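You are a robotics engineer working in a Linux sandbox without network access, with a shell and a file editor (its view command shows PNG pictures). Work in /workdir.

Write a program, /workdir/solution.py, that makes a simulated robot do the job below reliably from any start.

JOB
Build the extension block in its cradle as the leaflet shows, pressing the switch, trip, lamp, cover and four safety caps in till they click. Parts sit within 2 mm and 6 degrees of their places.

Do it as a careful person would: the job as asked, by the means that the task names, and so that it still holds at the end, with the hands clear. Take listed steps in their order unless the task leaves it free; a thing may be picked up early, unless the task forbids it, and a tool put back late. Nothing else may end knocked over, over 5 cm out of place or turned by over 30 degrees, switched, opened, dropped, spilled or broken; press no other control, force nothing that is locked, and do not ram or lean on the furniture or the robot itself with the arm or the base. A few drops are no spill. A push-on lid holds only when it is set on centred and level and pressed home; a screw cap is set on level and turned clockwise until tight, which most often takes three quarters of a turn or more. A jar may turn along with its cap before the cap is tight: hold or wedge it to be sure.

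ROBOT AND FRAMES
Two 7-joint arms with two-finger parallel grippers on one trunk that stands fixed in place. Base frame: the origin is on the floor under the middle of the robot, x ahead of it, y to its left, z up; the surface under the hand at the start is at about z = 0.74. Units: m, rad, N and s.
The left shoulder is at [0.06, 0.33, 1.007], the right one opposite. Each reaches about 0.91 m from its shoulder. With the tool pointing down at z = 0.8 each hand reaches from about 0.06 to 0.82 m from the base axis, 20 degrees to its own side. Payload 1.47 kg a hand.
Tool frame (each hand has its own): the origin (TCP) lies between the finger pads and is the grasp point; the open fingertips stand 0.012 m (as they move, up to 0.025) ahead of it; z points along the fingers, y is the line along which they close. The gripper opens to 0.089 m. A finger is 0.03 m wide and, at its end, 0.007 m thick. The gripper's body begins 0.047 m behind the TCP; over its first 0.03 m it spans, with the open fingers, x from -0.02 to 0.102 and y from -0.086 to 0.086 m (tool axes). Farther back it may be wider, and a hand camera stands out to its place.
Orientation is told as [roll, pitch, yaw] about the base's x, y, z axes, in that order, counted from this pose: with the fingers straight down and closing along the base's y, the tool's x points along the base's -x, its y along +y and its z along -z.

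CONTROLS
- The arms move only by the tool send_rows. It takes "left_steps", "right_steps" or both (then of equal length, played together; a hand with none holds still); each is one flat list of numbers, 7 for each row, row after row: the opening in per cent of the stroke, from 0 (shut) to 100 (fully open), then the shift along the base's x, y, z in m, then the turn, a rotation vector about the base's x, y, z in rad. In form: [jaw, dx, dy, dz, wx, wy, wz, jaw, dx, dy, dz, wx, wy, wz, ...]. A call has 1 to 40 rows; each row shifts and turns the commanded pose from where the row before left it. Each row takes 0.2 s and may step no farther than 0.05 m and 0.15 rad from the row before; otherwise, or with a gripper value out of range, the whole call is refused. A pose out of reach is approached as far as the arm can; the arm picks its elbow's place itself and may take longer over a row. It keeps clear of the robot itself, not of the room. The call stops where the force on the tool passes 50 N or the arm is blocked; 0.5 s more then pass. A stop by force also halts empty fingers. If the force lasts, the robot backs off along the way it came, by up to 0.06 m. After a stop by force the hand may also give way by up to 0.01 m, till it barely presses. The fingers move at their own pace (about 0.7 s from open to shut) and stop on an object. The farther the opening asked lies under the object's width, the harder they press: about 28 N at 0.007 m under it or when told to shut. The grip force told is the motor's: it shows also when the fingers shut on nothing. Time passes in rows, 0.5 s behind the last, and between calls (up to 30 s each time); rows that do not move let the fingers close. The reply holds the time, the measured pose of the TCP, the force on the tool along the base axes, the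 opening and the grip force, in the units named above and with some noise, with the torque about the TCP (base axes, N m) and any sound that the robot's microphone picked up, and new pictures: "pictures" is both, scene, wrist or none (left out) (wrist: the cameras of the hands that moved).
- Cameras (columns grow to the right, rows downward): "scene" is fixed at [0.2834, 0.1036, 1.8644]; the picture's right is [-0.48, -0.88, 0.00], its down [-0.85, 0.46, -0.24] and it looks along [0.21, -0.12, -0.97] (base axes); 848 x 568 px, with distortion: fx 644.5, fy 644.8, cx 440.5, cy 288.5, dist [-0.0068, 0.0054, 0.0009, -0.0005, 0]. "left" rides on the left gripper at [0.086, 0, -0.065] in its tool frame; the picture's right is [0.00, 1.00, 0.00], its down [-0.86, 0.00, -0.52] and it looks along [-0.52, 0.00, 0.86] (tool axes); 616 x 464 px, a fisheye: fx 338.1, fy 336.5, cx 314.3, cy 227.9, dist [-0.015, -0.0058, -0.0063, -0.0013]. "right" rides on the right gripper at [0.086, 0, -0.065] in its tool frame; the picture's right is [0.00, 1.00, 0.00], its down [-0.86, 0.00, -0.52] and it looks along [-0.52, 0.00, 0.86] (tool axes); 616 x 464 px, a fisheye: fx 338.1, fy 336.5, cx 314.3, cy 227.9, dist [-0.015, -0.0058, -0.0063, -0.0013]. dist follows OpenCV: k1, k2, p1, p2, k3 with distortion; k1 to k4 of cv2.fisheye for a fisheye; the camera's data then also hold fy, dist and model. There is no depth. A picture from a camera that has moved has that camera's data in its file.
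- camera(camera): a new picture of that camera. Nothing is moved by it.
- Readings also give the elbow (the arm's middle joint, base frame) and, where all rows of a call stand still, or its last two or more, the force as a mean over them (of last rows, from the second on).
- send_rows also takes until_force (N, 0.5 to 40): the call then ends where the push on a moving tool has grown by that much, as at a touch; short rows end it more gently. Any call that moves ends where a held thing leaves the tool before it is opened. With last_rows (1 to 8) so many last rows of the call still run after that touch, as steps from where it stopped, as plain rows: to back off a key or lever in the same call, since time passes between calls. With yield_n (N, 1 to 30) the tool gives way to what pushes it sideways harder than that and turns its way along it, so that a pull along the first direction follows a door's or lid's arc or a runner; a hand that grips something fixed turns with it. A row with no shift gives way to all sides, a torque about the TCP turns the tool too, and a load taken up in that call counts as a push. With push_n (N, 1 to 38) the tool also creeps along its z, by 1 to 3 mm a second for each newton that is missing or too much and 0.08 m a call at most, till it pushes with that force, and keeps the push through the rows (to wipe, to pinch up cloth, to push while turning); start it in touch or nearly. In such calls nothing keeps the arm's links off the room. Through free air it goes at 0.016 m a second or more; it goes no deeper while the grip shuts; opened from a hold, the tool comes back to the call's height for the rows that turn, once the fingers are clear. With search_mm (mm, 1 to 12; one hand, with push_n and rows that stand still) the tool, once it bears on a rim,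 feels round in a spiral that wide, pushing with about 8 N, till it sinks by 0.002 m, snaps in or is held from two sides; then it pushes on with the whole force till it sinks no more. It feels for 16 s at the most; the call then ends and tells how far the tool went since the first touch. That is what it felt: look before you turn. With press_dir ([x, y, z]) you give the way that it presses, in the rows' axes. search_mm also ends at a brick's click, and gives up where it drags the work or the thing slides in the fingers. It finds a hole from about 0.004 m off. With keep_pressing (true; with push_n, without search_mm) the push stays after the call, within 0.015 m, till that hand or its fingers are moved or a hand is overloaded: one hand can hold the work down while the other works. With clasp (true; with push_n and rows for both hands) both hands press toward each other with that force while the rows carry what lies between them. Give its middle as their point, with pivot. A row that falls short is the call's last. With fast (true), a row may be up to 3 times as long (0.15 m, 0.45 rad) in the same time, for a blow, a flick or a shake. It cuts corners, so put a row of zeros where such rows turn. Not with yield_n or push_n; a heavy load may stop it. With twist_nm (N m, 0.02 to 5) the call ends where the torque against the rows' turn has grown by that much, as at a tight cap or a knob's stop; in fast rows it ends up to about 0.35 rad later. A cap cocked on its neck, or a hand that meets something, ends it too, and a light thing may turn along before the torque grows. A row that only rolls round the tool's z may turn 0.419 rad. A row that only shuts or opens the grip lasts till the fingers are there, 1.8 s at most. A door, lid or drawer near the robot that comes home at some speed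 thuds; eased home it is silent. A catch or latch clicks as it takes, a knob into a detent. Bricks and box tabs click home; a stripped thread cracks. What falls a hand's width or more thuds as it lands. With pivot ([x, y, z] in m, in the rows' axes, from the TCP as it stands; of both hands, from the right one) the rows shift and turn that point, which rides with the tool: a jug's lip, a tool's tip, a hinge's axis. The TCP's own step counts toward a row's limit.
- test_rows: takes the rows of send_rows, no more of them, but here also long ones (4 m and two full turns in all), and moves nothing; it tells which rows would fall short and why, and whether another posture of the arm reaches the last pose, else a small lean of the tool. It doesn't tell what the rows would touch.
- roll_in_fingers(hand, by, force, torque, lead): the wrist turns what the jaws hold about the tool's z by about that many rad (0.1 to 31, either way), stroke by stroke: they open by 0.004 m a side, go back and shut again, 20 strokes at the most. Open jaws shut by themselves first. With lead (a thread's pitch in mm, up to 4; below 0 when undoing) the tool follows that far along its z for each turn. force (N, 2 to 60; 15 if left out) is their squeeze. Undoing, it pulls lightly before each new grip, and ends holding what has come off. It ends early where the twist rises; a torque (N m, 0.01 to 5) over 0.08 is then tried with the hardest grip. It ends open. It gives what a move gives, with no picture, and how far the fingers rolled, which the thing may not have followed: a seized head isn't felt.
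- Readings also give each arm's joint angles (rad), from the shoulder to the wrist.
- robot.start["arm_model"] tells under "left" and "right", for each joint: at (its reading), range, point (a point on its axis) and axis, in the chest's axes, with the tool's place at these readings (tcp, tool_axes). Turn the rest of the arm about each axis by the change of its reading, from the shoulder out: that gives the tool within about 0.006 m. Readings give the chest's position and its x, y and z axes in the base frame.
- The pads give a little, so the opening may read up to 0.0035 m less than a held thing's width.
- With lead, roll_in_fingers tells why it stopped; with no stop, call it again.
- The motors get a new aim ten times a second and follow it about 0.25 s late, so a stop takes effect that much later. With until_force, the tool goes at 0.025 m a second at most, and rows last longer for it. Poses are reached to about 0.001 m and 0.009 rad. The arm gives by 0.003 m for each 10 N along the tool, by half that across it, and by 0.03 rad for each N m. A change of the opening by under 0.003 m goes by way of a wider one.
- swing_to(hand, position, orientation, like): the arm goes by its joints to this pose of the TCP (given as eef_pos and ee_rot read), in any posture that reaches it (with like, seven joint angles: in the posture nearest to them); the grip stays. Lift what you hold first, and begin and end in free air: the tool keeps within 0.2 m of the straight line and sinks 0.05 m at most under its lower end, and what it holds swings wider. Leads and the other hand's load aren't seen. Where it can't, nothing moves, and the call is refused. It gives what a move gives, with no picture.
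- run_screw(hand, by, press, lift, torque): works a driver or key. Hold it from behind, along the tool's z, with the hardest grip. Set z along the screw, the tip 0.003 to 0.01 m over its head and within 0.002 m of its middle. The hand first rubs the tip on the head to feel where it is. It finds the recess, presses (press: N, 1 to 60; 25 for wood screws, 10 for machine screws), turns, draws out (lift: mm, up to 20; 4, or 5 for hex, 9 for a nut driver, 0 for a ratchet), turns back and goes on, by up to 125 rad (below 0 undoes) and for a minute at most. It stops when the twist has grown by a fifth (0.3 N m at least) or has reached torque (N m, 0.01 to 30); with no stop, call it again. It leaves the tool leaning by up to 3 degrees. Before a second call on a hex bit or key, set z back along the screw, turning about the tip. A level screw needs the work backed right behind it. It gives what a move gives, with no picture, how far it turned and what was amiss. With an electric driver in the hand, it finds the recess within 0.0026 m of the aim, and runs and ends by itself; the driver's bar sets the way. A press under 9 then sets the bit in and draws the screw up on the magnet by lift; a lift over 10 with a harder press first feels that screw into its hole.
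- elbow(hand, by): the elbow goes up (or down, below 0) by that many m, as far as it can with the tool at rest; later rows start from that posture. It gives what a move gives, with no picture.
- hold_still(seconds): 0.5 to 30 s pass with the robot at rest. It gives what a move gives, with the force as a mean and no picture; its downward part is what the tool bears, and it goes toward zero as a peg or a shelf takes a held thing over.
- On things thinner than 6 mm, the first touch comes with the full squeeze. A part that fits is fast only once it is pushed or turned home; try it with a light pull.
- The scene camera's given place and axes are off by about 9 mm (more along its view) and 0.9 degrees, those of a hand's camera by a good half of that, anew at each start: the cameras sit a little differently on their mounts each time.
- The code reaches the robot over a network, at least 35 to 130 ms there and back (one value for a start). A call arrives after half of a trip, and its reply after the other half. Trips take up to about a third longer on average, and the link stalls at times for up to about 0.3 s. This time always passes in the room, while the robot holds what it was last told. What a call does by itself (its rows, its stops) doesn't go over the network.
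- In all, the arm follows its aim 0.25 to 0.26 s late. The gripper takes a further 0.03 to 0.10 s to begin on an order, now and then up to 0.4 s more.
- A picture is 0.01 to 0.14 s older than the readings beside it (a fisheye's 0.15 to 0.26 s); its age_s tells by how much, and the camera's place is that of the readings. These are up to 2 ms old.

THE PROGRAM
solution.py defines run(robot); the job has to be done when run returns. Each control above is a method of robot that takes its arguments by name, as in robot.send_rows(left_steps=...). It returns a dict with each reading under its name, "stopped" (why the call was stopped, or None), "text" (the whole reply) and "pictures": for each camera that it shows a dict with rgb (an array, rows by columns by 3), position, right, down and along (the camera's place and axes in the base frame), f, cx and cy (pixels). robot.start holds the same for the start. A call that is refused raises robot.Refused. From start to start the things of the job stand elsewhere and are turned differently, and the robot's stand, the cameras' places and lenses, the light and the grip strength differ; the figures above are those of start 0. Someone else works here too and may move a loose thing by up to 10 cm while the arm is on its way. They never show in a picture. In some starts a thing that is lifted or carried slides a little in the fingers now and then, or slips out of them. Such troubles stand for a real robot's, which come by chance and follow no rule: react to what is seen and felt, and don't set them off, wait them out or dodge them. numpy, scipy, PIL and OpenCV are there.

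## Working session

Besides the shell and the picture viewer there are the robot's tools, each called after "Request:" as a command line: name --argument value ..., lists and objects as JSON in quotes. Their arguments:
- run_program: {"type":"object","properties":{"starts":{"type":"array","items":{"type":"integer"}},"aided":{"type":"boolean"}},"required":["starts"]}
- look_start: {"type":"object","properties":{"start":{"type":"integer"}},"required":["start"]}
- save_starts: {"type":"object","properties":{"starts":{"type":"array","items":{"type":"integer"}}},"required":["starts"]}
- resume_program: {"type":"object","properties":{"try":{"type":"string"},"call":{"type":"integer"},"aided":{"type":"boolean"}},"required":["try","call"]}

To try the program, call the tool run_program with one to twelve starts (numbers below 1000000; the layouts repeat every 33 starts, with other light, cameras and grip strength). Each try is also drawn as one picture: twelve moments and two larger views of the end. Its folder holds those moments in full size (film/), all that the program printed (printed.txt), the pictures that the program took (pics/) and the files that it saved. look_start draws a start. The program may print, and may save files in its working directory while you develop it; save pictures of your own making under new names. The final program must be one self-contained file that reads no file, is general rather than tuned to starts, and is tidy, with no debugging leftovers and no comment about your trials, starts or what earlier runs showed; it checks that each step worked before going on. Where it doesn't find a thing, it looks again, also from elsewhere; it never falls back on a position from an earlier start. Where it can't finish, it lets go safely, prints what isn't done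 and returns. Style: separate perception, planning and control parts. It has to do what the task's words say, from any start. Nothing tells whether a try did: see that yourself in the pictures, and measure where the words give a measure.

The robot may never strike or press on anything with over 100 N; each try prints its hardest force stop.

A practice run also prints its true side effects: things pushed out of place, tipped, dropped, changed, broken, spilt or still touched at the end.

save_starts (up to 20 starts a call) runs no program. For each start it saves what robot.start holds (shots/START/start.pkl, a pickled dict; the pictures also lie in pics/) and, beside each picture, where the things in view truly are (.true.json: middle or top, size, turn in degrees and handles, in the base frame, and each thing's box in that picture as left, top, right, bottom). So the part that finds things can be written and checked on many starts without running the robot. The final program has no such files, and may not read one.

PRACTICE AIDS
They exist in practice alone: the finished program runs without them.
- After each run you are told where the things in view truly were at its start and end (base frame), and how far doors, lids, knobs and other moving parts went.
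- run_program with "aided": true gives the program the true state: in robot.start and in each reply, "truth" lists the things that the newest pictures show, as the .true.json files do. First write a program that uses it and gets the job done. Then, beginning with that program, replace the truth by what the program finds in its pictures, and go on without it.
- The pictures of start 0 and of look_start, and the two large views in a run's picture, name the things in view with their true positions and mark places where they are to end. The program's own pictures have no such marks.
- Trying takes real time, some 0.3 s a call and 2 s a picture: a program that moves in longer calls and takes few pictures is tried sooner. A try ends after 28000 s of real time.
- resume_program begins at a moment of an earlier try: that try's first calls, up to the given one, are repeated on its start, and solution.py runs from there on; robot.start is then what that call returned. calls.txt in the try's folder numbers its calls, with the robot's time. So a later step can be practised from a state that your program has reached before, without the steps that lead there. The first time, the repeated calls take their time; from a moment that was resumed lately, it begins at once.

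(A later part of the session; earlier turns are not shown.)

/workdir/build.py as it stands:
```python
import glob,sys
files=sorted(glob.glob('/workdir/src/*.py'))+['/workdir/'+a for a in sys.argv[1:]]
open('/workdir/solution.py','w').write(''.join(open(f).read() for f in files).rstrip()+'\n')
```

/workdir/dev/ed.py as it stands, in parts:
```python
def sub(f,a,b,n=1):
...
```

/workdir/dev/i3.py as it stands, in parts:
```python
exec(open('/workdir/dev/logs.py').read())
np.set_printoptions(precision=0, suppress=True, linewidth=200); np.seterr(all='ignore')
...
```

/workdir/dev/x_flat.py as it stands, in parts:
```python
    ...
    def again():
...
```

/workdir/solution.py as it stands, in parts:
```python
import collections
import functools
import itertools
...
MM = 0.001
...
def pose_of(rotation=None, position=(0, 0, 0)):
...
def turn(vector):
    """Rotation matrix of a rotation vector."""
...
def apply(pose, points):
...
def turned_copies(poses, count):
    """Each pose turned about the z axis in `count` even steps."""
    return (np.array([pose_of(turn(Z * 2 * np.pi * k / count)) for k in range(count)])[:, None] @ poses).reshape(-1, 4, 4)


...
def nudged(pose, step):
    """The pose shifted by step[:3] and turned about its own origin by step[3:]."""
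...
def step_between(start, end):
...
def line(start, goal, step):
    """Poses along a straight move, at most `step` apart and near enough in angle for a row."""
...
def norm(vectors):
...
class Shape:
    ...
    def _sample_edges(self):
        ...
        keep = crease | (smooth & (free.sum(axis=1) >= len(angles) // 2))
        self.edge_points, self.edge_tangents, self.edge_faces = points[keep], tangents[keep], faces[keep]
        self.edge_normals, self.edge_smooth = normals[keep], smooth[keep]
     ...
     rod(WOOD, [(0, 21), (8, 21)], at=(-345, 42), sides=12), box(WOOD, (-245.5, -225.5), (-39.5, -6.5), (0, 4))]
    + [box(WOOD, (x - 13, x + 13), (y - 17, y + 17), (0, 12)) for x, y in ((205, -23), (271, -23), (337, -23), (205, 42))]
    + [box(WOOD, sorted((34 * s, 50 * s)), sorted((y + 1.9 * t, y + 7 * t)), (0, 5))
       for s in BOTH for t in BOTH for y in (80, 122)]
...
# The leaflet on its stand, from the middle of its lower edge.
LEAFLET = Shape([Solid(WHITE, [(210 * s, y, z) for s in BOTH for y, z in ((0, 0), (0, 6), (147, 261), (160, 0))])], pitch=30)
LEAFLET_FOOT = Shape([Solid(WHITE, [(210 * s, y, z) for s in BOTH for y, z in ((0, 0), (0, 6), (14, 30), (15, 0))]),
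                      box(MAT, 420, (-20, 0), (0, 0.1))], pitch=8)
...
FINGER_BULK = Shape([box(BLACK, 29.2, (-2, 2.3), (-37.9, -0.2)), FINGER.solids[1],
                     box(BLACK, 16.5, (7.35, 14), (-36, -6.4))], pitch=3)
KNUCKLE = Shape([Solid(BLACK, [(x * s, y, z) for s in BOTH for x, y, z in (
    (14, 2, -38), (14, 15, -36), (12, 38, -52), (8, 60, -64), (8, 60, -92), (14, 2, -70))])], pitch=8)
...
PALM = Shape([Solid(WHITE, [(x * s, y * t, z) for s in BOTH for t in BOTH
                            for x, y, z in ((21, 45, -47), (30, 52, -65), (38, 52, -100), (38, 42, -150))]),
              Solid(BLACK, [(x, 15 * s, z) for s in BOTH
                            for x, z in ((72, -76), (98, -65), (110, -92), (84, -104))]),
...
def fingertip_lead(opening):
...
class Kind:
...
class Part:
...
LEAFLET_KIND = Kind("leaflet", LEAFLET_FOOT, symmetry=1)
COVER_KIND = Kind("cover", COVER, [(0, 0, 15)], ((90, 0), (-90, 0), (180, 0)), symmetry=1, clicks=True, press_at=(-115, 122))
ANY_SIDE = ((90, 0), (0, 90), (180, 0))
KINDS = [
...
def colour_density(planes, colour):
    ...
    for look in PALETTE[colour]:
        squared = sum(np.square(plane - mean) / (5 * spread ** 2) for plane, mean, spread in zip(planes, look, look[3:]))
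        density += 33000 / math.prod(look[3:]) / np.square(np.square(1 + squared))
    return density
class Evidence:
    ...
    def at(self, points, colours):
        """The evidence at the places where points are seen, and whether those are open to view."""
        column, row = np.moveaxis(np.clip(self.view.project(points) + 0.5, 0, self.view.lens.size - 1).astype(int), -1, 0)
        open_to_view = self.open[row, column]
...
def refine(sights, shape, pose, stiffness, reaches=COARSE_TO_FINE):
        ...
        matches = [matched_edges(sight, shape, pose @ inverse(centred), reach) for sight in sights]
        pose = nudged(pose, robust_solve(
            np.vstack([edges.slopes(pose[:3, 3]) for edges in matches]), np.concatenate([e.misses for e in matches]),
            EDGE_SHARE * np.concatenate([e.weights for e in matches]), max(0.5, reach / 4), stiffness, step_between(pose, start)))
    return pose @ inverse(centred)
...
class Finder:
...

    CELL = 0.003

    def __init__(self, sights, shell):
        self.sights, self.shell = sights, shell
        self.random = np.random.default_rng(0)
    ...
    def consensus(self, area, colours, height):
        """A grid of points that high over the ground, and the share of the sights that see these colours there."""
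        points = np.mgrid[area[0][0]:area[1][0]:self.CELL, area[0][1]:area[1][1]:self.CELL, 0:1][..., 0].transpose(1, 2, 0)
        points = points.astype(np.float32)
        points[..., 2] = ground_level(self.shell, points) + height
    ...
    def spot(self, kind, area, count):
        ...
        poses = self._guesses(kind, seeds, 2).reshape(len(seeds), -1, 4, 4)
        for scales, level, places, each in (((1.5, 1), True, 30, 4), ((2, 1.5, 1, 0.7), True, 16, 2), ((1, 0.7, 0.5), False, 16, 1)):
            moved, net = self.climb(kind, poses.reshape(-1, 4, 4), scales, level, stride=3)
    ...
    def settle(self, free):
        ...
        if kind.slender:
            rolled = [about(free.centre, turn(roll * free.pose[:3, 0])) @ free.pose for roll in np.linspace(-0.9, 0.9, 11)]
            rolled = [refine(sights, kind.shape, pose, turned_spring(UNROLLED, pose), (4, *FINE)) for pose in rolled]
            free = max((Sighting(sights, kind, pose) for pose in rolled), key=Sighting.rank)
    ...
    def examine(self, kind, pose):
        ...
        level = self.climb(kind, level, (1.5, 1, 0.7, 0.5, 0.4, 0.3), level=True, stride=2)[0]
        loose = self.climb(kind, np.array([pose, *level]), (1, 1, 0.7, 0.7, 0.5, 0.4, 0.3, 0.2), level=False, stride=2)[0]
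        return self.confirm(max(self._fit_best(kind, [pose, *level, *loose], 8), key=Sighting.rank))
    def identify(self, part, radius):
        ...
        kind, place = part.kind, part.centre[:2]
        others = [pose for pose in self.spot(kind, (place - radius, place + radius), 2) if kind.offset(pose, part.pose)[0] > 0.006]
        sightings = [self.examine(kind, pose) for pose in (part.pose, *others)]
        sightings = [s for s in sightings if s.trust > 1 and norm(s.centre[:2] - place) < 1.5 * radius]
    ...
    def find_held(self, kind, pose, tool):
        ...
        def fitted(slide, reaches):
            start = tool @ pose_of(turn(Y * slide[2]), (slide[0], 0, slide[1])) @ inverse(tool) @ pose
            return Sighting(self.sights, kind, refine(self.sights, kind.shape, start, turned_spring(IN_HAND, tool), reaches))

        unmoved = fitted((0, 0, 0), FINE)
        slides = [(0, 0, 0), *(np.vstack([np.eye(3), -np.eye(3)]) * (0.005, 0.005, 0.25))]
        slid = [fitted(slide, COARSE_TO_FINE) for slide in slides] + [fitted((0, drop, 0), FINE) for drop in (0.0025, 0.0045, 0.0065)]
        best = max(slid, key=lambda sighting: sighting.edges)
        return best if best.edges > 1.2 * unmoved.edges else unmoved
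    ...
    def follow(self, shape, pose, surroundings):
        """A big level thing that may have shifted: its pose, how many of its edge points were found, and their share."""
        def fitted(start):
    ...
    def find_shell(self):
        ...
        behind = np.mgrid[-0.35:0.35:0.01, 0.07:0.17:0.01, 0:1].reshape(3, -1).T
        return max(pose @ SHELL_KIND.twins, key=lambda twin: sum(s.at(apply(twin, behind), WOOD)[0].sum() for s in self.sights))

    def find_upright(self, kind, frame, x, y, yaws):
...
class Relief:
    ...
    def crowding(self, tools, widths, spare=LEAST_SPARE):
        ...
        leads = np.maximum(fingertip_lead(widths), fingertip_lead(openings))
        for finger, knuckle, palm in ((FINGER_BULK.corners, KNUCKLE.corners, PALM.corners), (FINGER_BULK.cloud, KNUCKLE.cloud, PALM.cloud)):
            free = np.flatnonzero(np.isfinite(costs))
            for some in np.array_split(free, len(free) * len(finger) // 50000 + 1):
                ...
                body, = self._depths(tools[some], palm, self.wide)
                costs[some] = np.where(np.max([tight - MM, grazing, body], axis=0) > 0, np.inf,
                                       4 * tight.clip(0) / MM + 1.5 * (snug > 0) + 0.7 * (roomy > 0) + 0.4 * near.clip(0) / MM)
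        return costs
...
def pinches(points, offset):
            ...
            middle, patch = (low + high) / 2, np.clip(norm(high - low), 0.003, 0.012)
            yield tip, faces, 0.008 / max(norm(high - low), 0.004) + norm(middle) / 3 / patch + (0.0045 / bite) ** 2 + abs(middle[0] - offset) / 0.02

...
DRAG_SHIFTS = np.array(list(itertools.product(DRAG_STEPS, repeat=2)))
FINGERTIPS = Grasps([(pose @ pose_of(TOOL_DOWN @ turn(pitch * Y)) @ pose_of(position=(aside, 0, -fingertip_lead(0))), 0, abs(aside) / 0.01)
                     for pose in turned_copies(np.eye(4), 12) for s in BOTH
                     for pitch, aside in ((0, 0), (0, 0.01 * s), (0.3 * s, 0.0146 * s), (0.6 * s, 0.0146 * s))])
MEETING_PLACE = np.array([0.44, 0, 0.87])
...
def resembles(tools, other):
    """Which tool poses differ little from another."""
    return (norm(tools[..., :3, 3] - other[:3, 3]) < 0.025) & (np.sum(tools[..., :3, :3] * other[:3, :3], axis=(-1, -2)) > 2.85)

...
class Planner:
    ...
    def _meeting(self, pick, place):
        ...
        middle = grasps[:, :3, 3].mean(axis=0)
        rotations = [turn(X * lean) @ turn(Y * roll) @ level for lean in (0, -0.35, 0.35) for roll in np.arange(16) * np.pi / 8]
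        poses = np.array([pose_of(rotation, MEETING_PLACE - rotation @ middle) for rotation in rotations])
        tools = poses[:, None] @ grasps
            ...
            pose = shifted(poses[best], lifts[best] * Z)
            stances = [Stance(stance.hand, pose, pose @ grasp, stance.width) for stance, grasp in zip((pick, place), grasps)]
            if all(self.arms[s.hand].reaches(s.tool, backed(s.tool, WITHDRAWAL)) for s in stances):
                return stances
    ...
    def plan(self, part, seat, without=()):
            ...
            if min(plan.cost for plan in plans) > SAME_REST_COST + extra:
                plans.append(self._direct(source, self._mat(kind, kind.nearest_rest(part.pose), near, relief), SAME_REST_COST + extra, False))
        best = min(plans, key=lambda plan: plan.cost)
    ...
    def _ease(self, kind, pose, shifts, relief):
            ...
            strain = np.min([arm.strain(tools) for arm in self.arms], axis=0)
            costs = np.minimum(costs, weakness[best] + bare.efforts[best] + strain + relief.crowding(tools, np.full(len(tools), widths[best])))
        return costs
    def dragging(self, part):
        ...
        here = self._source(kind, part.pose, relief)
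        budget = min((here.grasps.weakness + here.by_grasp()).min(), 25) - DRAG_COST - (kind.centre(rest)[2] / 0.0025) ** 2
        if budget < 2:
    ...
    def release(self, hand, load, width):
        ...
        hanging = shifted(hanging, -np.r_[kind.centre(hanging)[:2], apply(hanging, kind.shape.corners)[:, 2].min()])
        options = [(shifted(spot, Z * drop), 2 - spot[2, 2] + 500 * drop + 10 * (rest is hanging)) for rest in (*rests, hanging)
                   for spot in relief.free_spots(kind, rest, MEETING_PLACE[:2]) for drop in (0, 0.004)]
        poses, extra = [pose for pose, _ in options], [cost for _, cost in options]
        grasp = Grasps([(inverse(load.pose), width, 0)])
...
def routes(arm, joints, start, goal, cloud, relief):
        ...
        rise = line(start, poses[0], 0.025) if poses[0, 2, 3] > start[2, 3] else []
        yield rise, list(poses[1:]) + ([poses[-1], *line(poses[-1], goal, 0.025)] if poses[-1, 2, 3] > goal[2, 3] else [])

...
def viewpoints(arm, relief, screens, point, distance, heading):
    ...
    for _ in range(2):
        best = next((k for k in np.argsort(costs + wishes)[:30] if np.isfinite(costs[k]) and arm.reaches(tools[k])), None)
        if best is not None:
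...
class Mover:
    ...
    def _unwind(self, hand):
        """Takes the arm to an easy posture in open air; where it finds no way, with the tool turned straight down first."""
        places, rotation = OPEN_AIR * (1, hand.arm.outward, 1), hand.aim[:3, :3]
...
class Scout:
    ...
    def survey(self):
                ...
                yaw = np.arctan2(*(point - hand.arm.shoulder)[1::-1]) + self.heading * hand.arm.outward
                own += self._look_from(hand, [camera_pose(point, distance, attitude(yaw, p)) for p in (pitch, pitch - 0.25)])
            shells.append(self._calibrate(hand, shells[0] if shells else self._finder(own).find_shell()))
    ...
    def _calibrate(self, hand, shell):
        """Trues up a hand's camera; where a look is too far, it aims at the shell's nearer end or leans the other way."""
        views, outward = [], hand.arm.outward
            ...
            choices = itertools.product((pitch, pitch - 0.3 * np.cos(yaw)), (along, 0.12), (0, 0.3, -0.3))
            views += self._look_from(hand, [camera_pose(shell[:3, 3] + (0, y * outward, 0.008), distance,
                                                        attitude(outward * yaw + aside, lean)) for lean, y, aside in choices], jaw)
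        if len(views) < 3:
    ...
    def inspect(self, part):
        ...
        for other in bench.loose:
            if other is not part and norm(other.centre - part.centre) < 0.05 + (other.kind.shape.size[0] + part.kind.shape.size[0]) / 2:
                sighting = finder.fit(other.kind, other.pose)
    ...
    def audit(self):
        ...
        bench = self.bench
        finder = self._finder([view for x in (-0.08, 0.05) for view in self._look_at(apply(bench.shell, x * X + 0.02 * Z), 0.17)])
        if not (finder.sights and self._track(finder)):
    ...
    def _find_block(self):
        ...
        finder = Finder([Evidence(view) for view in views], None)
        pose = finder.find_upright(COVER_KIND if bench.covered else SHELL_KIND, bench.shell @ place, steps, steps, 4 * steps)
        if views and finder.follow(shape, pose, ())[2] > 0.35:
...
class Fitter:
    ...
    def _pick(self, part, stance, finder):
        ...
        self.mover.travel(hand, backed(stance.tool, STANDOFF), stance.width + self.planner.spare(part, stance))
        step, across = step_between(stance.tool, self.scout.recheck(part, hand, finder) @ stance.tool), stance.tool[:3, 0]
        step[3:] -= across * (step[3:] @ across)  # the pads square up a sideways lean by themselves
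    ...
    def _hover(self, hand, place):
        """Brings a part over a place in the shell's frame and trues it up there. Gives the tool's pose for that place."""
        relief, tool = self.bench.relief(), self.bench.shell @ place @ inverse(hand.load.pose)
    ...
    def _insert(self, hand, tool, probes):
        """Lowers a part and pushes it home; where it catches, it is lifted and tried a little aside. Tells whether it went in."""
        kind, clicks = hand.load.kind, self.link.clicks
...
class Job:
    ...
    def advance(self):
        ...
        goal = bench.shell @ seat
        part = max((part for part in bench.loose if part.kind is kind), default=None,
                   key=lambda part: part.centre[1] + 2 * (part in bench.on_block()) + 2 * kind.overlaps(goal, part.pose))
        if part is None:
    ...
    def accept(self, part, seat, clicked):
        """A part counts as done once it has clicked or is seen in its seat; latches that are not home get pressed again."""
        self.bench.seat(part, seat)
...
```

```bash
cd /workdir && cat dev/ed.py && cp solution.py /tmp/before.py && cat > /tmp/tidy.py <<'EOF'
import sys; sys.path.insert(0,'/workdir/dev')
from ed import *
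sub('10', '''import collections
import functools''', '''"""Builds the extension block in its cradle, in the order of the leaflet.

Perception  fits models of the shell and the parts to the colours and edges in the hand cameras' pictures.
Planning    chooses hands, grasps and routes, with a hand-over or a stop on the mat for a part that lies badly.
Control     moves the hands, feels each part into its seat, and listens for the latches.
The job     ties these together: it checks each step, and looks and tries again after a setback.
"""

import collections
import functools''')
sub('10', '''    return (np.array([pose_of(turn(Z * 2 * np.pi * k / count)) for k in range(count)])[:, None] @ poses).reshape(-1, 4, 4)''',
'''    turns = np.array([pose_of(turn(Z * 2 * np.pi * k / count)) for k in range(count)])
    return (turns[:, None] @ poses).reshape(-1, 4, 4)''')
sub('10', '''self.edge_points, self.edge_tangents, self.edge_faces = points[keep], tangents[keep], faces[keep]''',
'''self.edge_points, self.edge_tangents = points[keep], tangents[keep]''')
sub('20', '''(0, 12)) for x, y in ((205, -23)''', '''(0, 12))
       for x, y in ((205, -23)''')
sub('20', '''(160, 0))])], pitch=30)''', '''(160, 0))])],
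                pitch=30)''')
sub('25', '''symmetry=1, clicks=True, press_at=(-115, 122))''', '''
                  symmetry=1, clicks=True, press_at=(-115, 122))''')
sub('25', '''(180, 0)), 
''', '''(180, 0)),
''')
sub('35', '''/ (5 * spread ** 2) for plane''', '''/ (5 * spread ** 2)
                      for plane''')
sub('35', '''        column, row = np.moveaxis(np.clip(self.view.project(points) + 0.5, 0, self.view.lens.size - 1).astype(int), -1, 0)''',
'''        pixels = np.clip(self.view.project(points) + 0.5, 0, self.view.lens.size - 1).astype(int)
        column, row = np.moveaxis(pixels, -1, 0)''')
sub('40', '''        pose = nudged(pose, robust_solve(
            np.vstack([edges.slopes(pose[:3, 3]) for edges in matches]), np.concatenate([e.misses for e in matches]),
            EDGE_SHARE * np.concatenate([e.weights for e in matches]), max(0.5, reach / 4), stiffness, step_between(pose, start)))''',
'''        slopes = np.vstack([edges.slopes(pose[:3, 3]) for edges in matches])
        misses = np.concatenate([edges.misses for edges in matches])
        weights = EDGE_SHARE * np.concatenate([edges.weights for edges in matches])
        step = robust_solve(slopes, misses, weights, max(0.5, reach / 4), stiffness, step_between(pose, start))
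        pose = nudged(pose, step)''')
sub('45', '''        points = np.mgrid[area[0][0]:area[1][0]:self.CELL, area[0][1]:area[1][1]:self.CELL, 0:1][..., 0].transpose(1, 2, 0)
        points = points.astype(np.float32)''',
'''        points = np.mgrid[area[0][0]:area[1][0]:self.CELL, area[0][1]:area[1][1]:self.CELL, 0:1][..., 0]
        points = points.transpose(1, 2, 0).astype(np.float32)''')
sub('45', '''(((1.5, 1), True, 30, 4), ((2, 1.5, 1, 0.7), True, 16, 2), ((1, 0.7, 0.5), False, 16, 1)):''', '''self.ROUNDS:''')
sub('45', '''    CELL = 0.003
''', '''    CELL = 0.003
    # Rounds of a search: the sizes of its steps, whether they stay level, and the places and poses at each that go on.
    ROUNDS = ((1.5, 1), True, 30, 4), ((2, 1.5, 1, 0.7), True, 16, 2), ((1, 0.7, 0.5), False, 16, 1)
''')
sub('45', '''@ free.pose for roll in np.linspace''', '''@ free.pose
                      for roll in np.linspace''')
sub('45', '''        loose = self.climb(kind, np.array([pose, *level]), (1, 1, 0.7, 0.7, 0.5, 0.4, 0.3, 0.2), level=False, stride=2)[0]''',
'''        loose = np.array([pose, *level])
        loose = self.climb(kind, loose, (1, 1, 0.7, 0.7, 0.5, 0.4, 0.3, 0.2), level=False, stride=2)[0]''')
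sub('45', '''place + radius), 2) if kind.offset''', '''place + radius), 2)
                  if kind.offset''')
sub('45', '''            return Sighting(self.sights, kind, refine(self.sights, kind.shape, start, turned_spring(IN_HAND, tool), reaches))

        unmoved = fitted((0, 0, 0), FINE)''', '''            return Sighting(self.sights, kind, refine(self.sights, kind.shape, start, spring, reaches))

        spring = turned_spring(IN_HAND, tool)
        unmoved = fitted((0, 0, 0), FINE)''')
sub('45', '''for slide in slides] + [fitted((0, drop, 0), FINE)''', '''for slide in slides]
        slid += [fitted((0, drop, 0), FINE)''')
sub('45', '''"""A big level thing that may have shifted: its pose, how many of its edge points were found, and their share."""''',
'''"""A big level thing that may have shifted: its pose, and the number and share of its edge points found."""''')
sub('45', '''SHELL_KIND.twins, key=lambda twin''', '''SHELL_KIND.twins,
                   key=lambda twin''')
sub('55', '''        for finger, knuckle, palm in ((FINGER_BULK.corners, KNUCKLE.corners, PALM.corners), (FINGER_BULK.cloud, KNUCKLE.cloud, PALM.cloud)):''',
'''        for finger, knuckle, palm in ((FINGER_BULK.corners, KNUCKLE.corners, PALM.corners),
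                                      (FINGER_BULK.cloud, KNUCKLE.cloud, PALM.cloud)):''')
sub('55', '''                costs[some] = np.where(np.max([tight - MM, grazing, body], axis=0) > 0, np.inf,
                                       4 * tight.clip(0) / MM + 1.5 * (snug > 0) + 0.7 * (roomy > 0) + 0.4 * near.clip(0) / MM)''',
'''                tightness = 4 * tight.clip(0) / MM + 1.5 * (snug > 0) + 0.7 * (roomy > 0) + 0.4 * near.clip(0) / MM
                costs[some] = np.where(np.max([tight - MM, grazing, body], axis=0) > 0, np.inf, tightness)''')
sub('60', '''            yield tip, faces, 0.008 / max(norm(high - low), 0.004) + norm(middle) / 3 / patch + (0.0045 / bite) ** 2 + abs(middle[0] - offset) / 0.02''',
'''            pivoting = 0.008 / max(norm(high - low), 0.004) + norm(middle) / 3 / patch
            yield tip, faces, pivoting + (0.0045 / bite) ** 2 + abs(middle[0] - offset) / 0.02''')
sub('65', '''FINGERTIPS = Grasps([(pose @ pose_of(TOOL_DOWN @ turn(pitch * Y)) @ pose_of(position=(aside, 0, -fingertip_lead(0))), 0, abs(aside) / 0.01)
''', '''FINGERTIPS = Grasps([(pose @ pose_of(TOOL_DOWN @ turn(pitch * Y)) @ pose_of(position=(aside, 0, -fingertip_lead(0))),
                      0, abs(aside) / 0.01)
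''')
sub('65', '''    return (norm(tools[..., :3, 3] - other[:3, 3]) < 0.025) & (np.sum(tools[..., :3, :3] * other[:3, :3], axis=(-1, -2)) > 2.85)''',
'''    near = norm(tools[..., :3, 3] - other[:3, 3]) < 0.025
    return near & (np.sum(tools[..., :3, :3] * other[:3, :3], axis=(-1, -2)) > 2.85)''')
sub('65', '''@ level for lean in (0''', '''@ level
                     for lean in (0''')
sub('65', '''stance.width) for stance, grasp in zip((pick, place), grasps)]''', '''stance.width)
                       for stance, grasp in zip((pick, place), grasps)]''')
sub('65', '''                plans.append(self._direct(source, self._mat(kind, kind.nearest_rest(part.pose), near, relief), SAME_REST_COST + extra, False))''',
'''                as_it_lies = self._mat(kind, kind.nearest_rest(part.pose), near, relief)
                plans.append(self._direct(source, as_it_lies, SAME_REST_COST + extra, False))''')
sub('65', '''            costs = np.minimum(costs, weakness[best] + bare.efforts[best] + strain + relief.crowding(tools, np.full(len(tools), widths[best])))''',
'''            crowding = relief.crowding(tools, np.full(len(tools), widths[best]))
            costs = np.minimum(costs, weakness[best] + bare.efforts[best] + strain + crowding)''')
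sub('65', '''        budget = min((here.grasps.weakness + here.by_grasp()).min(), 25) - DRAG_COST - (kind.centre(rest)[2] / 0.0025) ** 2''',
'''        cost_here = min((here.grasps.weakness + here.by_grasp()).min(), 25)
        budget = cost_here - DRAG_COST - (kind.centre(rest)[2] / 0.0025) ** 2''')
sub('65', '''(rest is hanging)) for rest in (*rests, hanging)
                   for spot in relief.free_spots(kind, rest, MEETING_PLACE[:2]) for drop in (0, 0.004)]''',
'''(rest is hanging))
                   for rest in (*rests, hanging) for spot in relief.free_spots(kind, rest, MEETING_PLACE[:2])
                   for drop in (0, 0.004)]''')
sub('67', '''        yield rise, list(poses[1:]) + ([poses[-1], *line(poses[-1], goal, 0.025)] if poses[-1, 2, 3] > goal[2, 3] else [])''',
'''        descent = [poses[-1], *line(poses[-1], goal, 0.025)] if poses[-1, 2, 3] > goal[2, 3] else []
        yield rise, [*poses[1:], *descent]''')
sub('67', '''        best = next((k for k in np.argsort(costs + wishes)[:30] if np.isfinite(costs[k]) and arm.reaches(tools[k])), None)''',
'''        ranking = np.argsort(costs + wishes)[:30]
        best = next((k for k in ranking if np.isfinite(costs[k]) and arm.reaches(tools[k])), None)''')
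sub('70', '''"""Takes the arm to an easy posture in open air; where it finds no way, with the tool turned straight down first."""''',
'''"""Takes the arm to an easy posture in open air, if need be with the tool turned straight down first."""''')
sub('75', '''                own += self._look_from(hand, [camera_pose(point, distance, attitude(yaw, p)) for p in (pitch, pitch - 0.25)])''',
'''                tools = [camera_pose(point, distance, attitude(yaw, lean)) for lean in (pitch, pitch - 0.25)]
                own += self._look_from(hand, tools)''')
sub('75', '''"""Trues up a hand's camera; where a look is too far, it aims at the shell's nearer end or leans the other way."""''',
'''"""Trues up a hand's camera; a look that is too far is aimed at the shell's nearer end or leans away."""''')
sub('75', '''            views += self._look_from(hand, [camera_pose(shell[:3, 3] + (0, y * outward, 0.008), distance,
                                                        attitude(outward * yaw + aside, lean)) for lean, y, aside in choices], jaw)''',
'''            tools = [camera_pose(shell[:3, 3] + (0, y * outward, 0.008), distance,
                                 attitude(outward * yaw + aside, lean)) for lean, y, aside in choices]
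            views += self._look_from(hand, tools, jaw)''')
sub('75', '''            if other is not part and norm(other.centre - part.centre) < 0.05 + (other.kind.shape.size[0] + part.kind.shape.size[0]) / 2:''',
'''            touching = (other.kind.shape.size[0] + part.kind.shape.size[0]) / 2
            if other is not part and norm(other.centre - part.centre) < 0.05 + touching:''')
sub('75', '''        finder = self._finder([view for x in (-0.08, 0.05) for view in self._look_at(apply(bench.shell, x * X + 0.02 * Z), 0.17)])''',
'''        ends = [apply(bench.shell, x * X + 0.02 * Z) for x in (-0.08, 0.05)]
        finder = self._finder([view for end in ends for view in self._look_at(end, 0.17)])''')
sub('75', '''        pose = finder.find_upright(COVER_KIND if bench.covered else SHELL_KIND, bench.shell @ place, steps, steps, 4 * steps)''',
'''        kind = COVER_KIND if bench.covered else SHELL_KIND
        pose = finder.find_upright(kind, bench.shell @ place, steps, steps, 4 * steps)''')
sub('80', '''        step, across = step_between(stance.tool, self.scout.recheck(part, hand, finder) @ stance.tool), stance.tool[:3, 0]''',
'''        correction = self.scout.recheck(part, hand, finder)
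        step, across = step_between(stance.tool, correction @ stance.tool), stance.tool[:3, 0]''')
sub('80', '''"""Brings a part over a place in the shell's frame and trues it up there. Gives the tool's pose for that place."""''',
'''"""Brings a part over a place in the shell's frame and trues it up. Gives the tool's pose for that place."""''')
sub('80', '''"""Lowers a part and pushes it home; where it catches, it is lifted and tried a little aside. Tells whether it went in."""''',
'''"""Pushes a part home; where it catches, it is lifted and tried a little aside. Tells whether it went in."""''')
sub('90', '''        part = max((part for part in bench.loose if part.kind is kind), default=None,
                   key=lambda part: part.centre[1] + 2 * (part in bench.on_block()) + 2 * kind.overlaps(goal, part.pose))''',
'''        part = max((each for each in bench.loose if each.kind is kind), default=None,
                   key=lambda each: (kind.overlaps(goal, each.pose), each in bench.on_block(), each.centre[1]))''')
sub('90', '''"""A part counts as done once it has clicked or is seen in its seat; latches that are not home get pressed again."""''',
'''"""A part is done once it has clicked or is seen in its seat; latches that are not home get pressed again."""''')
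EOF
python /tmp/tidy.py && python build.py && python dev/lint.py 1 && time python -c "import solution" && grep -n " $" solution.py | head
```

```text
def sub(f,a,b,n=1):
    import glob
    f=glob.glob('/workdir/src/%s*'%f)[0] if f[:2].isdigit() else f
    s=open(f).read(); assert a in s,(f,a); open(f,'w').write(s.replace(a,b,n))
def between(f,a,b,new):
    import glob
    f=glob.glob('/workdir/src/%s*'%f)[0] if f[:2].isdigit() else f
    s=open(f).read(); i=s.index(a); j=s.index(b,i) if b else len(s); open(f,'w').write(s[:i]+new+s[j:])
once: ['__doc__', 'run']
attrs never read: ['__doc__']
lines 2380 >120: 0
real	0m5.298s
user	0m5.223s
sys	0m0.542s
```

```bash
cd /workdir && python build.py dev/trace.py && python -c "import ast;ast.parse(open('solution.py').read())" && rm -f trace.txt log.pks && df -h /workdir | tail -1
```

```text
/dev/vda        252G  8.9G   73G  11% /
```

Request:
run_program --starts '[69,70,71,72,73,74,75,76]' --aided true

```text
start 69: the program ran to its end; ended at 1065 s after 510 calls; force stops 0; side effects: none; picture: runs/031_start69/film.png
truly, at the start (base frame, m): brass contact rail middle [0.664, 0.096, 0.756], turned -92.0 degrees; brass contact rail middle [0.695, 0.025, 0.756], turned -90.0 degrees; white terminal block middle [0.745, 0.141, 0.756], turned 24.0 degrees; grey cord entry middle [0.5, 0.302, 0.749], turned 114.0 degrees; grey outlet insert middle [0.64, 0.223, 0.764], turned -170.0 degrees; grey outlet insert middle [0.55, 0.355, 0.764], turned -47.0 degrees; grey outlet insert middle [0.66, 0.378, 0.764], turned 111.0 degrees; grey outlet insert middle [0.735, 0.361, 0.764], turned -140.0 degrees; red rocker switch middle [0.801, 0.319, 0.756], turned -12.0 degrees; black overload trip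 middle [0.751, 0.187, 0.765], turned -35.0 degrees; green pilot lamp middle [0.669, 0.314, 0.765], turned -41.0 degrees; white block cover middle [0.7, -0.215, 0.757], turned -90.0 degrees; orange safety cap middle [0.613, -0.249, 0.762], turned 155.0 degrees; orange safety cap middle [0.656, -0.045, 0.762], turned -155.0 degrees; orange safety cap middle [0.581, -0.328, 0.76], turned -55.0 degrees; orange safety cap middle [0.573, -0.194, 0.76], turned -34.0 degrees
truly, at the end (base frame, m): grey outlet insert middle [0.574, -0.073, 0.767], turned -90.0 degrees; grey outlet insert middle [0.574, -0.033, 0.767], turned -90.0 degrees; grey outlet insert middle [0.574, 0.048, 0.767], turned 90.0 degrees; grey outlet insert middle [0.574, 0.007, 0.767], turned -90.0 degrees; red rocker switch middle [0.573, 0.113, 0.769], turned 90.0 degrees; black overload trip middle [0.562, 0.083, 0.769], turned 90.0 degrees; green pilot lamp middle [0.587, 0.083, 0.768], turned 16.0 degrees; white block cover middle [0.574, 0.026, 0.773], turned -90.0 degrees; orange safety cap middle [0.574, -0.032, 0.784], turned -90.0 degrees; orange safety cap middle [0.574, 0.048, 0.784], turned -90.0 degrees; orange safety cap middle [0.574, -0.072, 0.784], turned 90.0 degrees; orange safety cap middle [0.574, 0.008, 0.784], turned -90.0 degrees; folded blue t-shirt middle [0.4, -0.72, 0.771], turned -89.0 degrees; folded blue t-shirt middle [0.406, -0.713, 0.75], turned -91.0 degrees; green lead middle [0.667, -0.53, 0.743]; yellow lead middle [0.667, 0.575, 0.743]
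Trying again: the safety cap slipped out of the fingers.
The extension block is built.

start 70: the program ran to its end; ended at 1050 s after 515 calls; force stops 0; side effects: none; picture: runs/031_start70/film.png
truly, at the start (base frame, m): brass contact rail middle [0.39, 0.026, 0.747], turned -84.0 degrees; brass contact rail middle [0.589, -0.062, 0.756], turned -92.0 degrees; white terminal block middle [0.453, 0.031, 0.747], turned 174.0 degrees; grey cord entry middle [0.526, 0.315, 0.758], turned -73.0 degrees; grey outlet insert middle [0.691, 0.176, 0.764], turned 49.0 degrees; grey outlet insert middle [0.606, 0.164, 0.764], turned -32.0 degrees; grey outlet insert middle [0.35, 0.341, 0.755], turned -174.0 degrees; grey outlet insert middle [0.713, 0.366, 0.759], turned -24.0 degrees; red rocker switch middle [0.439, 0.152, 0.755], turned -80.0 degrees; black overload trip middle [0.461, 0.452, 0.756], turned 42.0 degrees; green pilot lamp middle [0.437, 0.233, 0.756], turned -58.0 degrees; white block cover middle [0.64, -0.24, 0.757], turned 88.0 degrees; orange safety cap middle [0.725, 0.045, 0.753], turned 14.0 degrees; orange safety cap middle [0.69, -0.026, 0.762], turned -7.0 degrees; orange safety cap middle [0.456, -0.254, 0.753], turned 113.0 degrees; orange safety cap middle [0.726, 0.116, 0.753], turned 106.0 degrees
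truly, at the end (base frame, m): grey outlet insert middle [0.524, -0.033, 0.767], turned -90.0 degrees; grey outlet insert middle [0.524, -0.073, 0.767], turned 90.0 degrees; grey outlet insert middle [0.524, 0.007, 0.767], turned -90.0 degrees; grey outlet insert middle [0.524, 0.047, 0.767], turned 90.0 degrees; red rocker switch middle [0.524, 0.112, 0.769], turned 90.0 degrees; black overload trip middle [0.513, 0.082, 0.769], turned -90.0 degrees; white block cover middle [0.524, 0.025, 0.773], turned -90.0 degrees; orange safety cap middle [0.524, 0.007, 0.784], turned -90.0 degrees; orange safety cap middle [0.524, -0.033, 0.784], turned -90.0 degrees; orange safety cap middle [0.524, -0.073, 0.784], turned 90.0 degrees; orange safety cap middle [0.524, 0.047, 0.784], turned 90.0 degrees; folded blue t-shirt middle [0.35, -0.72, 0.771], turned -89.0 degrees; folded blue t-shirt middle [0.356, -0.713, 0.75], turned -91.0 degrees; green lead middle [0.617, -0.53, 0.743]; yellow lead middle [0.617, 0.575, 0.743]; red lead middle [0.637, 0.501, 0.743]
The extension block is built.

start 71: the program ran to its end; ended at 1198 s after 583 calls; force stops 0; side effects: none; picture: runs/031_start71/film.png
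truly, at the start (base frame, m): brass contact rail middle [0.603, -0.025, 0.756], turned -90.0 degrees; brass contact rail middle [0.408, 0.184, 0.753], turned -178.0 degrees; white terminal block middle [0.607, 0.268, 0.756], turned -31.0 degrees; grey cord entry middle [0.525, 0.405, 0.749], turned 141.0 degrees; grey outlet insert middle [0.578, 0.196, 0.764], turned 25.0 degrees; grey outlet insert middle [0.683, 0.101, 0.764], turned -131.0 degrees; grey outlet insert middle [0.677, 0.275, 0.764], turned -132.0 degrees; grey outlet insert middle [0.718, -0.005, 0.759], turned -121.0 degrees; red rocker switch middle [0.437, -0.018, 0.756], turned -123.0 degrees; black overload trip middle [0.435, 0.281, 0.748], turned -120.0 degrees; green pilot lamp middle [0.362, 0.119, 0.756], turned 159.0 degrees; white block cover middle [0.662, -0.279, 0.757], turned 96.0 degrees; orange safety cap middle [0.453, 0.066, 0.753], turned -56.0 degrees; orange safety cap middle [0.429, -0.307, 0.753], turned -76.0 degrees; orange safety cap middle [0.515, -0.332, 0.762], turned -104.0 degrees; orange safety cap middle [0.521, -0.433, 0.753], turned 140.0 degrees
truly, at the end (base frame, m): grey outlet insert middle [0.524, -0.042, 0.767], turned -90.0 degrees; grey outlet insert middle [0.523, -0.082, 0.767], turned 90.0 degrees; grey outlet insert middle [0.524, -0.003, 0.767], turned -90.0 degrees; grey outlet insert middle [0.524, -0.122, 0.767], turned 90.0 degrees; red rocker switch middle [0.524, 0.062, 0.769], turned -90.0 degrees; black overload trip middle [0.513, 0.032, 0.769], turned -90.0 degrees; green pilot lamp middle [0.538, 0.032, 0.768], turned 9.0 degrees; white block cover middle [0.524, -0.025, 0.773], turned -90.0 degrees; orange safety cap middle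 [0.524, -0.003, 0.784], turned -90.0 degrees; orange safety cap middle [0.524, -0.083, 0.784], turned -90.0 degrees; folded blue t-shirt middle [0.35, -0.77, 0.771], turned -89.0 degrees; folded blue t-shirt middle [0.355, -0.763, 0.75], turned -91.0 degrees; yellow lead middle [0.617, 0.525, 0.743]; green lead middle [0.617, -0.58, 0.743]; blue lead middle [0.637, -0.5, 0.743]; red lead middle [0.637, 0.451, 0.743]
Trying again: the terminal block has slid too far in the fingers.
The extension block is built.

start 72: the program ran to its end; ended at 1044 s after 532 calls; force stops 0; side effects: none; picture: runs/031_start72/film.png
truly, at the start (base frame, m): brass contact rail middle [0.736, 0.074, 0.756], turned 100.0 degrees; brass contact rail middle [0.627, -0.064, 0.756], turned -95.0 degrees; white terminal block middle [0.675, 0.1, 0.756], turned -25.0 degrees; grey cord entry middle [0.502, 0.064, 0.749], turned -82.0 degrees; grey outlet insert middle [0.459, 0.249, 0.755], turned -115.0 degrees; grey outlet insert middle [0.664, 0.439, 0.755], turned -9.0 degrees; grey outlet insert middle [0.438, 0.094, 0.755], turned 126.0 degrees; grey outlet insert middle [0.725, 0.371, 0.764], turned -98.0 degrees; red rocker switch middle [0.593, 0.225, 0.765], turned 21.0 degrees; black overload trip middle [0.647, 0.202, 0.765], turned -67.0 degrees; green pilot lamp middle [0.59, 0.348, 0.765], turned -166.0 degrees; white block cover middle [0.7, -0.215, 0.757], turned -90.0 degrees; orange safety cap middle [0.46, -0.257, 0.753], turned -106.0 degrees; orange safety cap middle [0.483, 0.003, 0.753], turned 88.0 degrees; orange safety cap middle [0.488, -0.206, 0.753], turned -87.0 degrees; orange safety cap middle [0.458, -0.1, 0.753], turned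 -70.0 degrees
truly, at the end (base frame, m): grey cord entry middle [0.573, 0.156, 0.762], turned -90.0 degrees; grey outlet insert middle [0.574, -0.032, 0.767], turned 91.0 degrees; grey outlet insert middle [0.573, 0.048, 0.767], turned -90.0 degrees; grey outlet insert middle [0.574, -0.072, 0.767], turned -89.0 degrees; grey outlet insert middle [0.574, 0.008, 0.767], turned 91.0 degrees; red rocker switch middle [0.573, 0.113, 0.769], turned 91.0 degrees; black overload trip middle [0.562, 0.083, 0.769], turned -90.0 degrees; green pilot lamp middle [0.587, 0.083, 0.768], turned -148.0 degrees; white block cover middle [0.573, 0.026, 0.773], turned -90.0 degrees; orange safety cap middle [0.574, -0.072, 0.784], turned -90.0 degrees; orange safety cap middle [0.573, 0.048, 0.784], turned -90.0 degrees; orange safety cap middle [0.574, -0.032, 0.784], turned 90.0 degrees; orange safety cap middle [0.573, 0.008, 0.784], turned 90.0 degrees; folded blue t-shirt middle [0.4, -0.72, 0.771], turned -89.0 degrees; folded blue t-shirt middle [0.406, -0.713, 0.75], turned -91.0 degrees; green lead middle [0.667, -0.53, 0.743]
Trying again: the safety cap slipped out of the fingers.
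The extension block is built.

start 73: the program ran to its end; ended at 1131 s after 545 calls; force stops 0; side effects: none; picture: runs/031_start73/film.png
truly, at the start (base frame, m): brass contact rail middle [0.586, -0.241, 0.756], turned -12.0 degrees; brass contact rail middle [0.722, 0.242, 0.747], turned 79.0 degrees; white terminal block middle [0.696, 0.366, 0.756], turned 121.0 degrees; grey cord entry middle [0.445, 0.094, 0.749], turned -135.0 degrees; grey outlet insert middle [0.475, 0.276, 0.764], turned 159.0 degrees; grey outlet insert middle [0.402, 0.447, 0.755], turned 165.0 degrees; grey outlet insert middle [0.619, 0.415, 0.759], turned -132.0 degrees; grey outlet insert middle [0.552, 0.444, 0.755], turned -177.0 degrees; red rocker switch middle [0.521, 0.366, 0.765], turned -75.0 degrees; black overload trip middle [0.454, 0.395, 0.756], turned -32.0 degrees; green pilot lamp middle [0.439, 0.143, 0.756], turned 153.0 degrees; white block cover middle [0.71, -0.242, 0.754], turned -90.0 degrees; orange safety cap middle [0.442, -0.032, 0.753], turned -143.0 degrees; orange safety cap middle [0.422, -0.232, 0.753], turned -11.0 degrees; orange safety cap middle [0.438, -0.115, 0.753], turned -53.0 degrees; orange safety cap middle [0.606, -0.053, 0.762], turned 34.0 degrees
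truly, at the end (base frame, m): grey cord entry middle [0.524, 0.155, 0.762], turned -90.0 degrees; grey outlet insert middle [0.524, -0.074, 0.767], turned -90.0 degrees; grey outlet insert middle [0.524, 0.046, 0.767], turned 90.0 degrees; grey outlet insert middle [0.523, -0.034, 0.767], turned -90.0 degrees; grey outlet insert middle [0.524, 0.006, 0.767], turned 90.0 degrees; red rocker switch middle [0.524, 0.111, 0.769], turned -90.0 degrees; black overload trip middle [0.513, 0.081, 0.769], turned 90.0 degrees; green pilot lamp middle [0.538, 0.081, 0.768], turned -55.0 degrees; white block cover middle [0.524, 0.024, 0.773], turned -90.0 degrees; orange safety cap middle [0.524, 0.046, 0.784], turned 90.0 degrees; orange safety cap middle [0.524, -0.074, 0.784], turned -90.0 degrees; orange safety cap middle [0.524, -0.034, 0.784], turned 90.0 degrees; orange safety cap middle [0.524, 0.006, 0.784], turned 90.0 degrees; folded blue t-shirt middle [0.35, -0.72, 0.771], turned -89.0 degrees; folded blue t-shirt middle [0.355, -0.713, 0.75], turned -91.0 degrees; green lead middle [0.617, -0.53, 0.743]
Trying again: the contact rail does not lie as it seemed to.
Trying again: the safety cap is not where it was.
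The extension block is built.

start 74: the program ran to its end; ended at 1024 s after 498 calls; force stops 0; side effects: none; picture: runs/031_start74/film.png
truly, at the start (base frame, m): brass contact rail middle [0.738, -0.045, 0.756], turned -90.0 degrees; brass contact rail middle [0.39, 0.188, 0.747], turned 69.0 degrees; white terminal block middle [0.462, 0.125, 0.747], turned -120.0 degrees; grey cord entry middle [0.764, 0.33, 0.749], turned 1.0 degrees; grey outlet insert middle [0.579, 0.274, 0.764], turned 155.0 degrees; grey outlet insert middle [0.475, 0.066, 0.755], turned -113.0 degrees; grey outlet insert middle [0.627, 0.474, 0.759], turned -66.0 degrees; grey outlet insert middle [0.503, 0.366, 0.755], turned -9.0 degrees; red rocker switch middle [0.777, 0.254, 0.75], turned -131.0 degrees; black overload trip middle [0.727, 0.416, 0.765], turned -148.0 degrees; green pilot lamp middle [0.674, 0.267, 0.765], turned 170.0 degrees; white block cover middle [0.675, -0.186, 0.757], turned 83.0 degrees; orange safety cap middle [0.468, -0.311, 0.753], turned 69.0 degrees; orange safety cap middle [0.465, -0.117, 0.753], turned 54.0 degrees; orange safety cap middle [0.764, -0.218, 0.753], turned 26.0 degrees; orange safety cap middle [0.595, -0.216, 0.762], turned 168.0 degrees
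truly, at the end (base frame, m): grey outlet insert middle [0.574, 0.017, 0.767], turned 90.0 degrees; grey outlet insert middle [0.574, -0.023, 0.767], turned 90.0 degrees; grey outlet insert middle [0.574, 0.097, 0.767], turned -90.0 degrees; grey outlet insert middle [0.574, 0.057, 0.767], turned 90.0 degrees; red rocker switch middle [0.574, 0.162, 0.769], turned -90.0 degrees; black overload trip middle [0.563, 0.132, 0.769], turned -90.0 degrees; green pilot lamp middle [0.588, 0.132, 0.768], turned 3.0 degrees; white block cover middle [0.574, 0.075, 0.773], turned -90.0 degrees; orange safety cap middle [0.574, -0.023, 0.784], turned -90.0 degrees; orange safety cap middle [0.574, 0.097, 0.784], turned 90.0 degrees; orange safety cap middle [0.574, 0.017, 0.784], turned 90.0 degrees; orange safety cap middle [0.574, 0.057, 0.784], turned 90.0 degrees; folded blue t-shirt middle [0.4, -0.67, 0.771], turned -89.0 degrees; folded blue t-shirt middle [0.405, -0.663, 0.75], turned -91.0 degrees; green lead middle [0.667, -0.48, 0.743]; yellow lead middle [0.667, 0.625, 0.743]
Trying again: the outlet insert is not where it was.
The extension block is built.

start 75: the program ran to its end; ended at 1047 s after 502 calls; force stops 0; side effects: none; picture: runs/031_start75/film.png
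truly, at the start (base frame, m): brass contact rail middle [0.653, 0.025, 0.756], turned -90.0 degrees; brass contact rail middle [0.519, 0.295, 0.756], turned 92.0 degrees; white terminal block middle [0.764, 0.164, 0.752], turned 66.0 degrees; grey cord entry middle [0.571, 0.321, 0.758], turned -164.0 degrees; grey outlet insert middle [0.454, 0.161, 0.755], turned 125.0 degrees; grey outlet insert middle [0.436, 0.041, 0.755], turned -168.0 degrees; grey outlet insert middle [0.683, 0.343, 0.764], turned -147.0 degrees; grey outlet insert middle [0.7, 0.056, 0.764], turned 131.0 degrees; red rocker switch middle [0.589, 0.448, 0.756], turned 61.0 degrees; black overload trip middle [0.797, 0.312, 0.749], turned -72.0 degrees; green pilot lamp middle [0.667, 0.294, 0.765], turned 45.0 degrees; white block cover middle [0.717, -0.217, 0.757], turned -90.0 degrees; orange safety cap middle [0.452, -0.268, 0.753], turned 31.0 degrees; orange safety cap middle [0.603, -0.404, 0.751], turned 24.0 degrees; orange safety cap middle [0.612, -0.264, 0.762], turned 174.0 degrees; orange safety cap middle [0.456, -0.328, 0.753], turned -175.0 degrees
truly, at the end (base frame, m): grey outlet insert middle [0.574, 0.006, 0.767], turned 90.0 degrees; grey outlet insert middle [0.574, -0.073, 0.767], turned -90.0 degrees; grey outlet insert middle [0.574, 0.047, 0.767], turned -90.0 degrees; grey outlet insert middle [0.574, -0.034, 0.767], turned -90.0 degrees; red rocker switch middle [0.574, 0.112, 0.769], turned -90.0 degrees; black overload trip middle [0.563, 0.082, 0.769], turned 90.0 degrees; green pilot lamp middle [0.588, 0.082, 0.768], turned 159.0 degrees; white block cover middle [0.574, 0.025, 0.773], turned -90.0 degrees; orange safety cap middle [0.574, 0.007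, 0.784], turned -90.0 degrees; orange safety cap middle [0.574, -0.073, 0.784], turned 90.0 degrees; orange safety cap middle [0.574, 0.047, 0.784], turned 90.0 degrees; orange safety cap middle [0.574, -0.033, 0.784], turned 89.0 degrees; folded blue t-shirt middle [0.4, -0.72, 0.771], turned -89.0 degrees; folded blue t-shirt middle [0.406, -0.713, 0.75], turned -91.0 degrees; green lead middle [0.667, -0.53, 0.743]; yellow lead middle [0.667, 0.575, 0.743]
The extension block is built.

start 76: the program ran to its end; ended at 1051 s after 501 calls; force stops 0; side effects: none; picture: runs/031_start76/film.png
truly, at the start (base frame, m): brass contact rail middle [0.603, -0.125, 0.756], turned -90.0 degrees; brass contact rail middle [0.645, -0.125, 0.756], turned -90.0 degrees; white terminal block middle [0.511, 0.204, 0.756], turned 133.0 degrees; grey cord entry middle [0.677, -0.105, 0.758], turned -135.0 degrees; grey outlet insert middle [0.532, 0.15, 0.764], turned -113.0 degrees; grey outlet insert middle [0.601, 0.04, 0.764], turned -118.0 degrees; grey outlet insert middle [0.755, 0.091, 0.755], turned 134.0 degrees; grey outlet insert middle [0.72, -0.05, 0.755], turned -21.0 degrees; red rocker switch middle [0.684, 0.063, 0.765], turned 26.0 degrees; black overload trip middle [0.426, -0.009, 0.748], turned 106.0 degrees; green pilot lamp middle [0.531, 0.239, 0.765], turned -59.0 degrees; white block cover middle [0.651, -0.426, 0.757], turned 110.0 degrees; orange safety cap middle [0.421, -0.41, 0.753], turned 41.0 degrees; orange safety cap middle [0.688, -0.18, 0.762], turned 61.0 degrees; orange safety cap middle [0.452, -0.206, 0.753], turned -76.0 degrees; orange safety cap middle [0.401, -0.138, 0.753], turned -180.0 degrees
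truly, at the end (base frame, m): grey outlet insert middle [0.524, -0.103, 0.767], turned 90.0 degrees; grey outlet insert middle [0.524, -0.183, 0.767], turned -90.0 degrees; grey outlet insert middle [0.524, -0.143, 0.767], turned -90.0 degrees; grey outlet insert middle [0.524, -0.223, 0.767], turned -90.0 degrees; red rocker switch middle [0.524, -0.038, 0.769], turned -90.0 degrees; black overload trip middle [0.513, -0.068, 0.769], turned -90.0 degrees; green pilot lamp middle [0.538, -0.068, 0.768], turned 168.0 degrees; white block cover middle [0.524, -0.125, 0.773], turned -90.0 degrees; orange safety cap middle [0.524, -0.223, 0.784], turned 90.0 degrees; orange safety cap middle [0.524, -0.143, 0.784], turned 90.0 degrees; orange safety cap middle [0.524, -0.183, 0.784], turned -90.0 degrees; orange safety cap middle [0.524, -0.103, 0.784], turned 90.0 degrees; yellow lead middle [0.617, 0.425, 0.743]; blue lead middle [0.637, -0.6, 0.743]; green lead middle [0.617, -0.68, 0.743]; red lead middle [0.637, 0.351, 0.743]
The extension block is built.
```

```bash
cd /workdir && ls runs | tail -9 && cat dev/chk.py && python dev/chk.py $(cd runs; ls -d 031_*) 2>&1 | cut -c1-220; for s in 70 71; do echo "## $s"; grep "heard\|pressed\|SETBACK\|END" runs/031_start$s/trace.txt | cut -c1-140; done
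```

```text
030_start68
031_start69
031_start70
031_start71
031_start72
031_start73
031_start74
031_start75
031_start76
exec(open('/workdir/dev/logs.py').read())
# truth of the seated parts, last seen: offset from the ideal layout (fitted), yaw and tilt
KEY={'contact rail':'rail','terminal block':'terminal','cord entry':'entry','switch':'switch','trip':'trip','lamp':'lamp','outlet insert':'insert','cover':'cover','safety cap':'safety cap'}
for run in sys.argv[1:]:
    L=Log(run); S=L.of('seat')
    if not S: continue
    shell=S[-1][5]['shell']; rows=[]
    for kind in KINDS:
        for seat in kind.seats:
            g=kind.centre(shell@seat); last=None
            for n,r in L.views.items():
                for t in r[8] or []:
                    if KEY[kind.name] in t['name'] and norm(np.array(t['centre'])-g)<0.006: last=t
            rows.append((kind,None) if last is None else (kind,(np.array(last['centre'])-g)*1000,(last['yaw']+90+90)%180-90 if not kind.round else 0,min(last['tilt'],180-last['tilt'])))
    ok=[r for r in rows if r[1] is not None]; m=np.median([r[1][:2] for r in ok],axis=0)
    print(run,'n',len(ok),'maxxy %.1f'%max(norm(r[1][:2]-m) for r in ok),'z',' '.join('%.0f'%r[1][2] for r in ok),'|',[(KEY[r[0].name],r[2],r[3]) for r in ok if abs(r[2])>1 or r[3]>1])
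031_start69 n 16 maxxy 1.0 z 0 0 0 0 1 1 1 1 1 1 1 1 1 1 1 1 | []
031_start70 n 16 maxxy 1.0 z 0 0 0 0 2 1 1 1 1 1 1 1 1 1 1 1 | []
031_start71 n 16 maxxy 1.4 z 0 0 0 0 2 1 1 1 1 1 1 1 1 1 1 1 | []
031_start72 n 16 maxxy 1.0 z 0 0 0 0 2 1 1 1 1 1 1 1 1 1 1 1 | []
031_start73 n 16 maxxy 1.2 z 0 0 0 0 1 1 1 1 1 1 1 1 1 1 1 1 | []
031_start74 n 16 maxxy 1.1 z 0 0 0 0 2 1 1 1 1 1 1 1 1 1 1 1 | [('entry', 0.0, 4)]
031_start75 n 16 maxxy 1.2 z 0 0 0 0 1 1 1 1 1 1 1 1 1 1 1 1 | []
031_start76 n 16 maxxy 1.1 z 0 0 0 0 2 1 1 1 1 1 1 1 1 1 1 1 | [('entry', 0.0, 4)]
## 70
 148   434    heard snap
 168   479    heard snap
 190   536    heard snap
 297   815    heard snap
 326   891    heard snap
 348   942    heard snap
 370  1005    heard snap
 389  1040    heard snap
 394  1050 END cpu 306 rss 291
## 71
  93   268   SETBACK the terminal block has slid too far in the fingers
 166   456    heard snap
 194   538    heard snap
 214   600    heard snap
 362   976    heard snap
 388  1050    heard snap
 412  1101    heard snap
 431  1142    heard snap
 450  1189    heard snap
 455  1198 END cpu 323 rss 237
```

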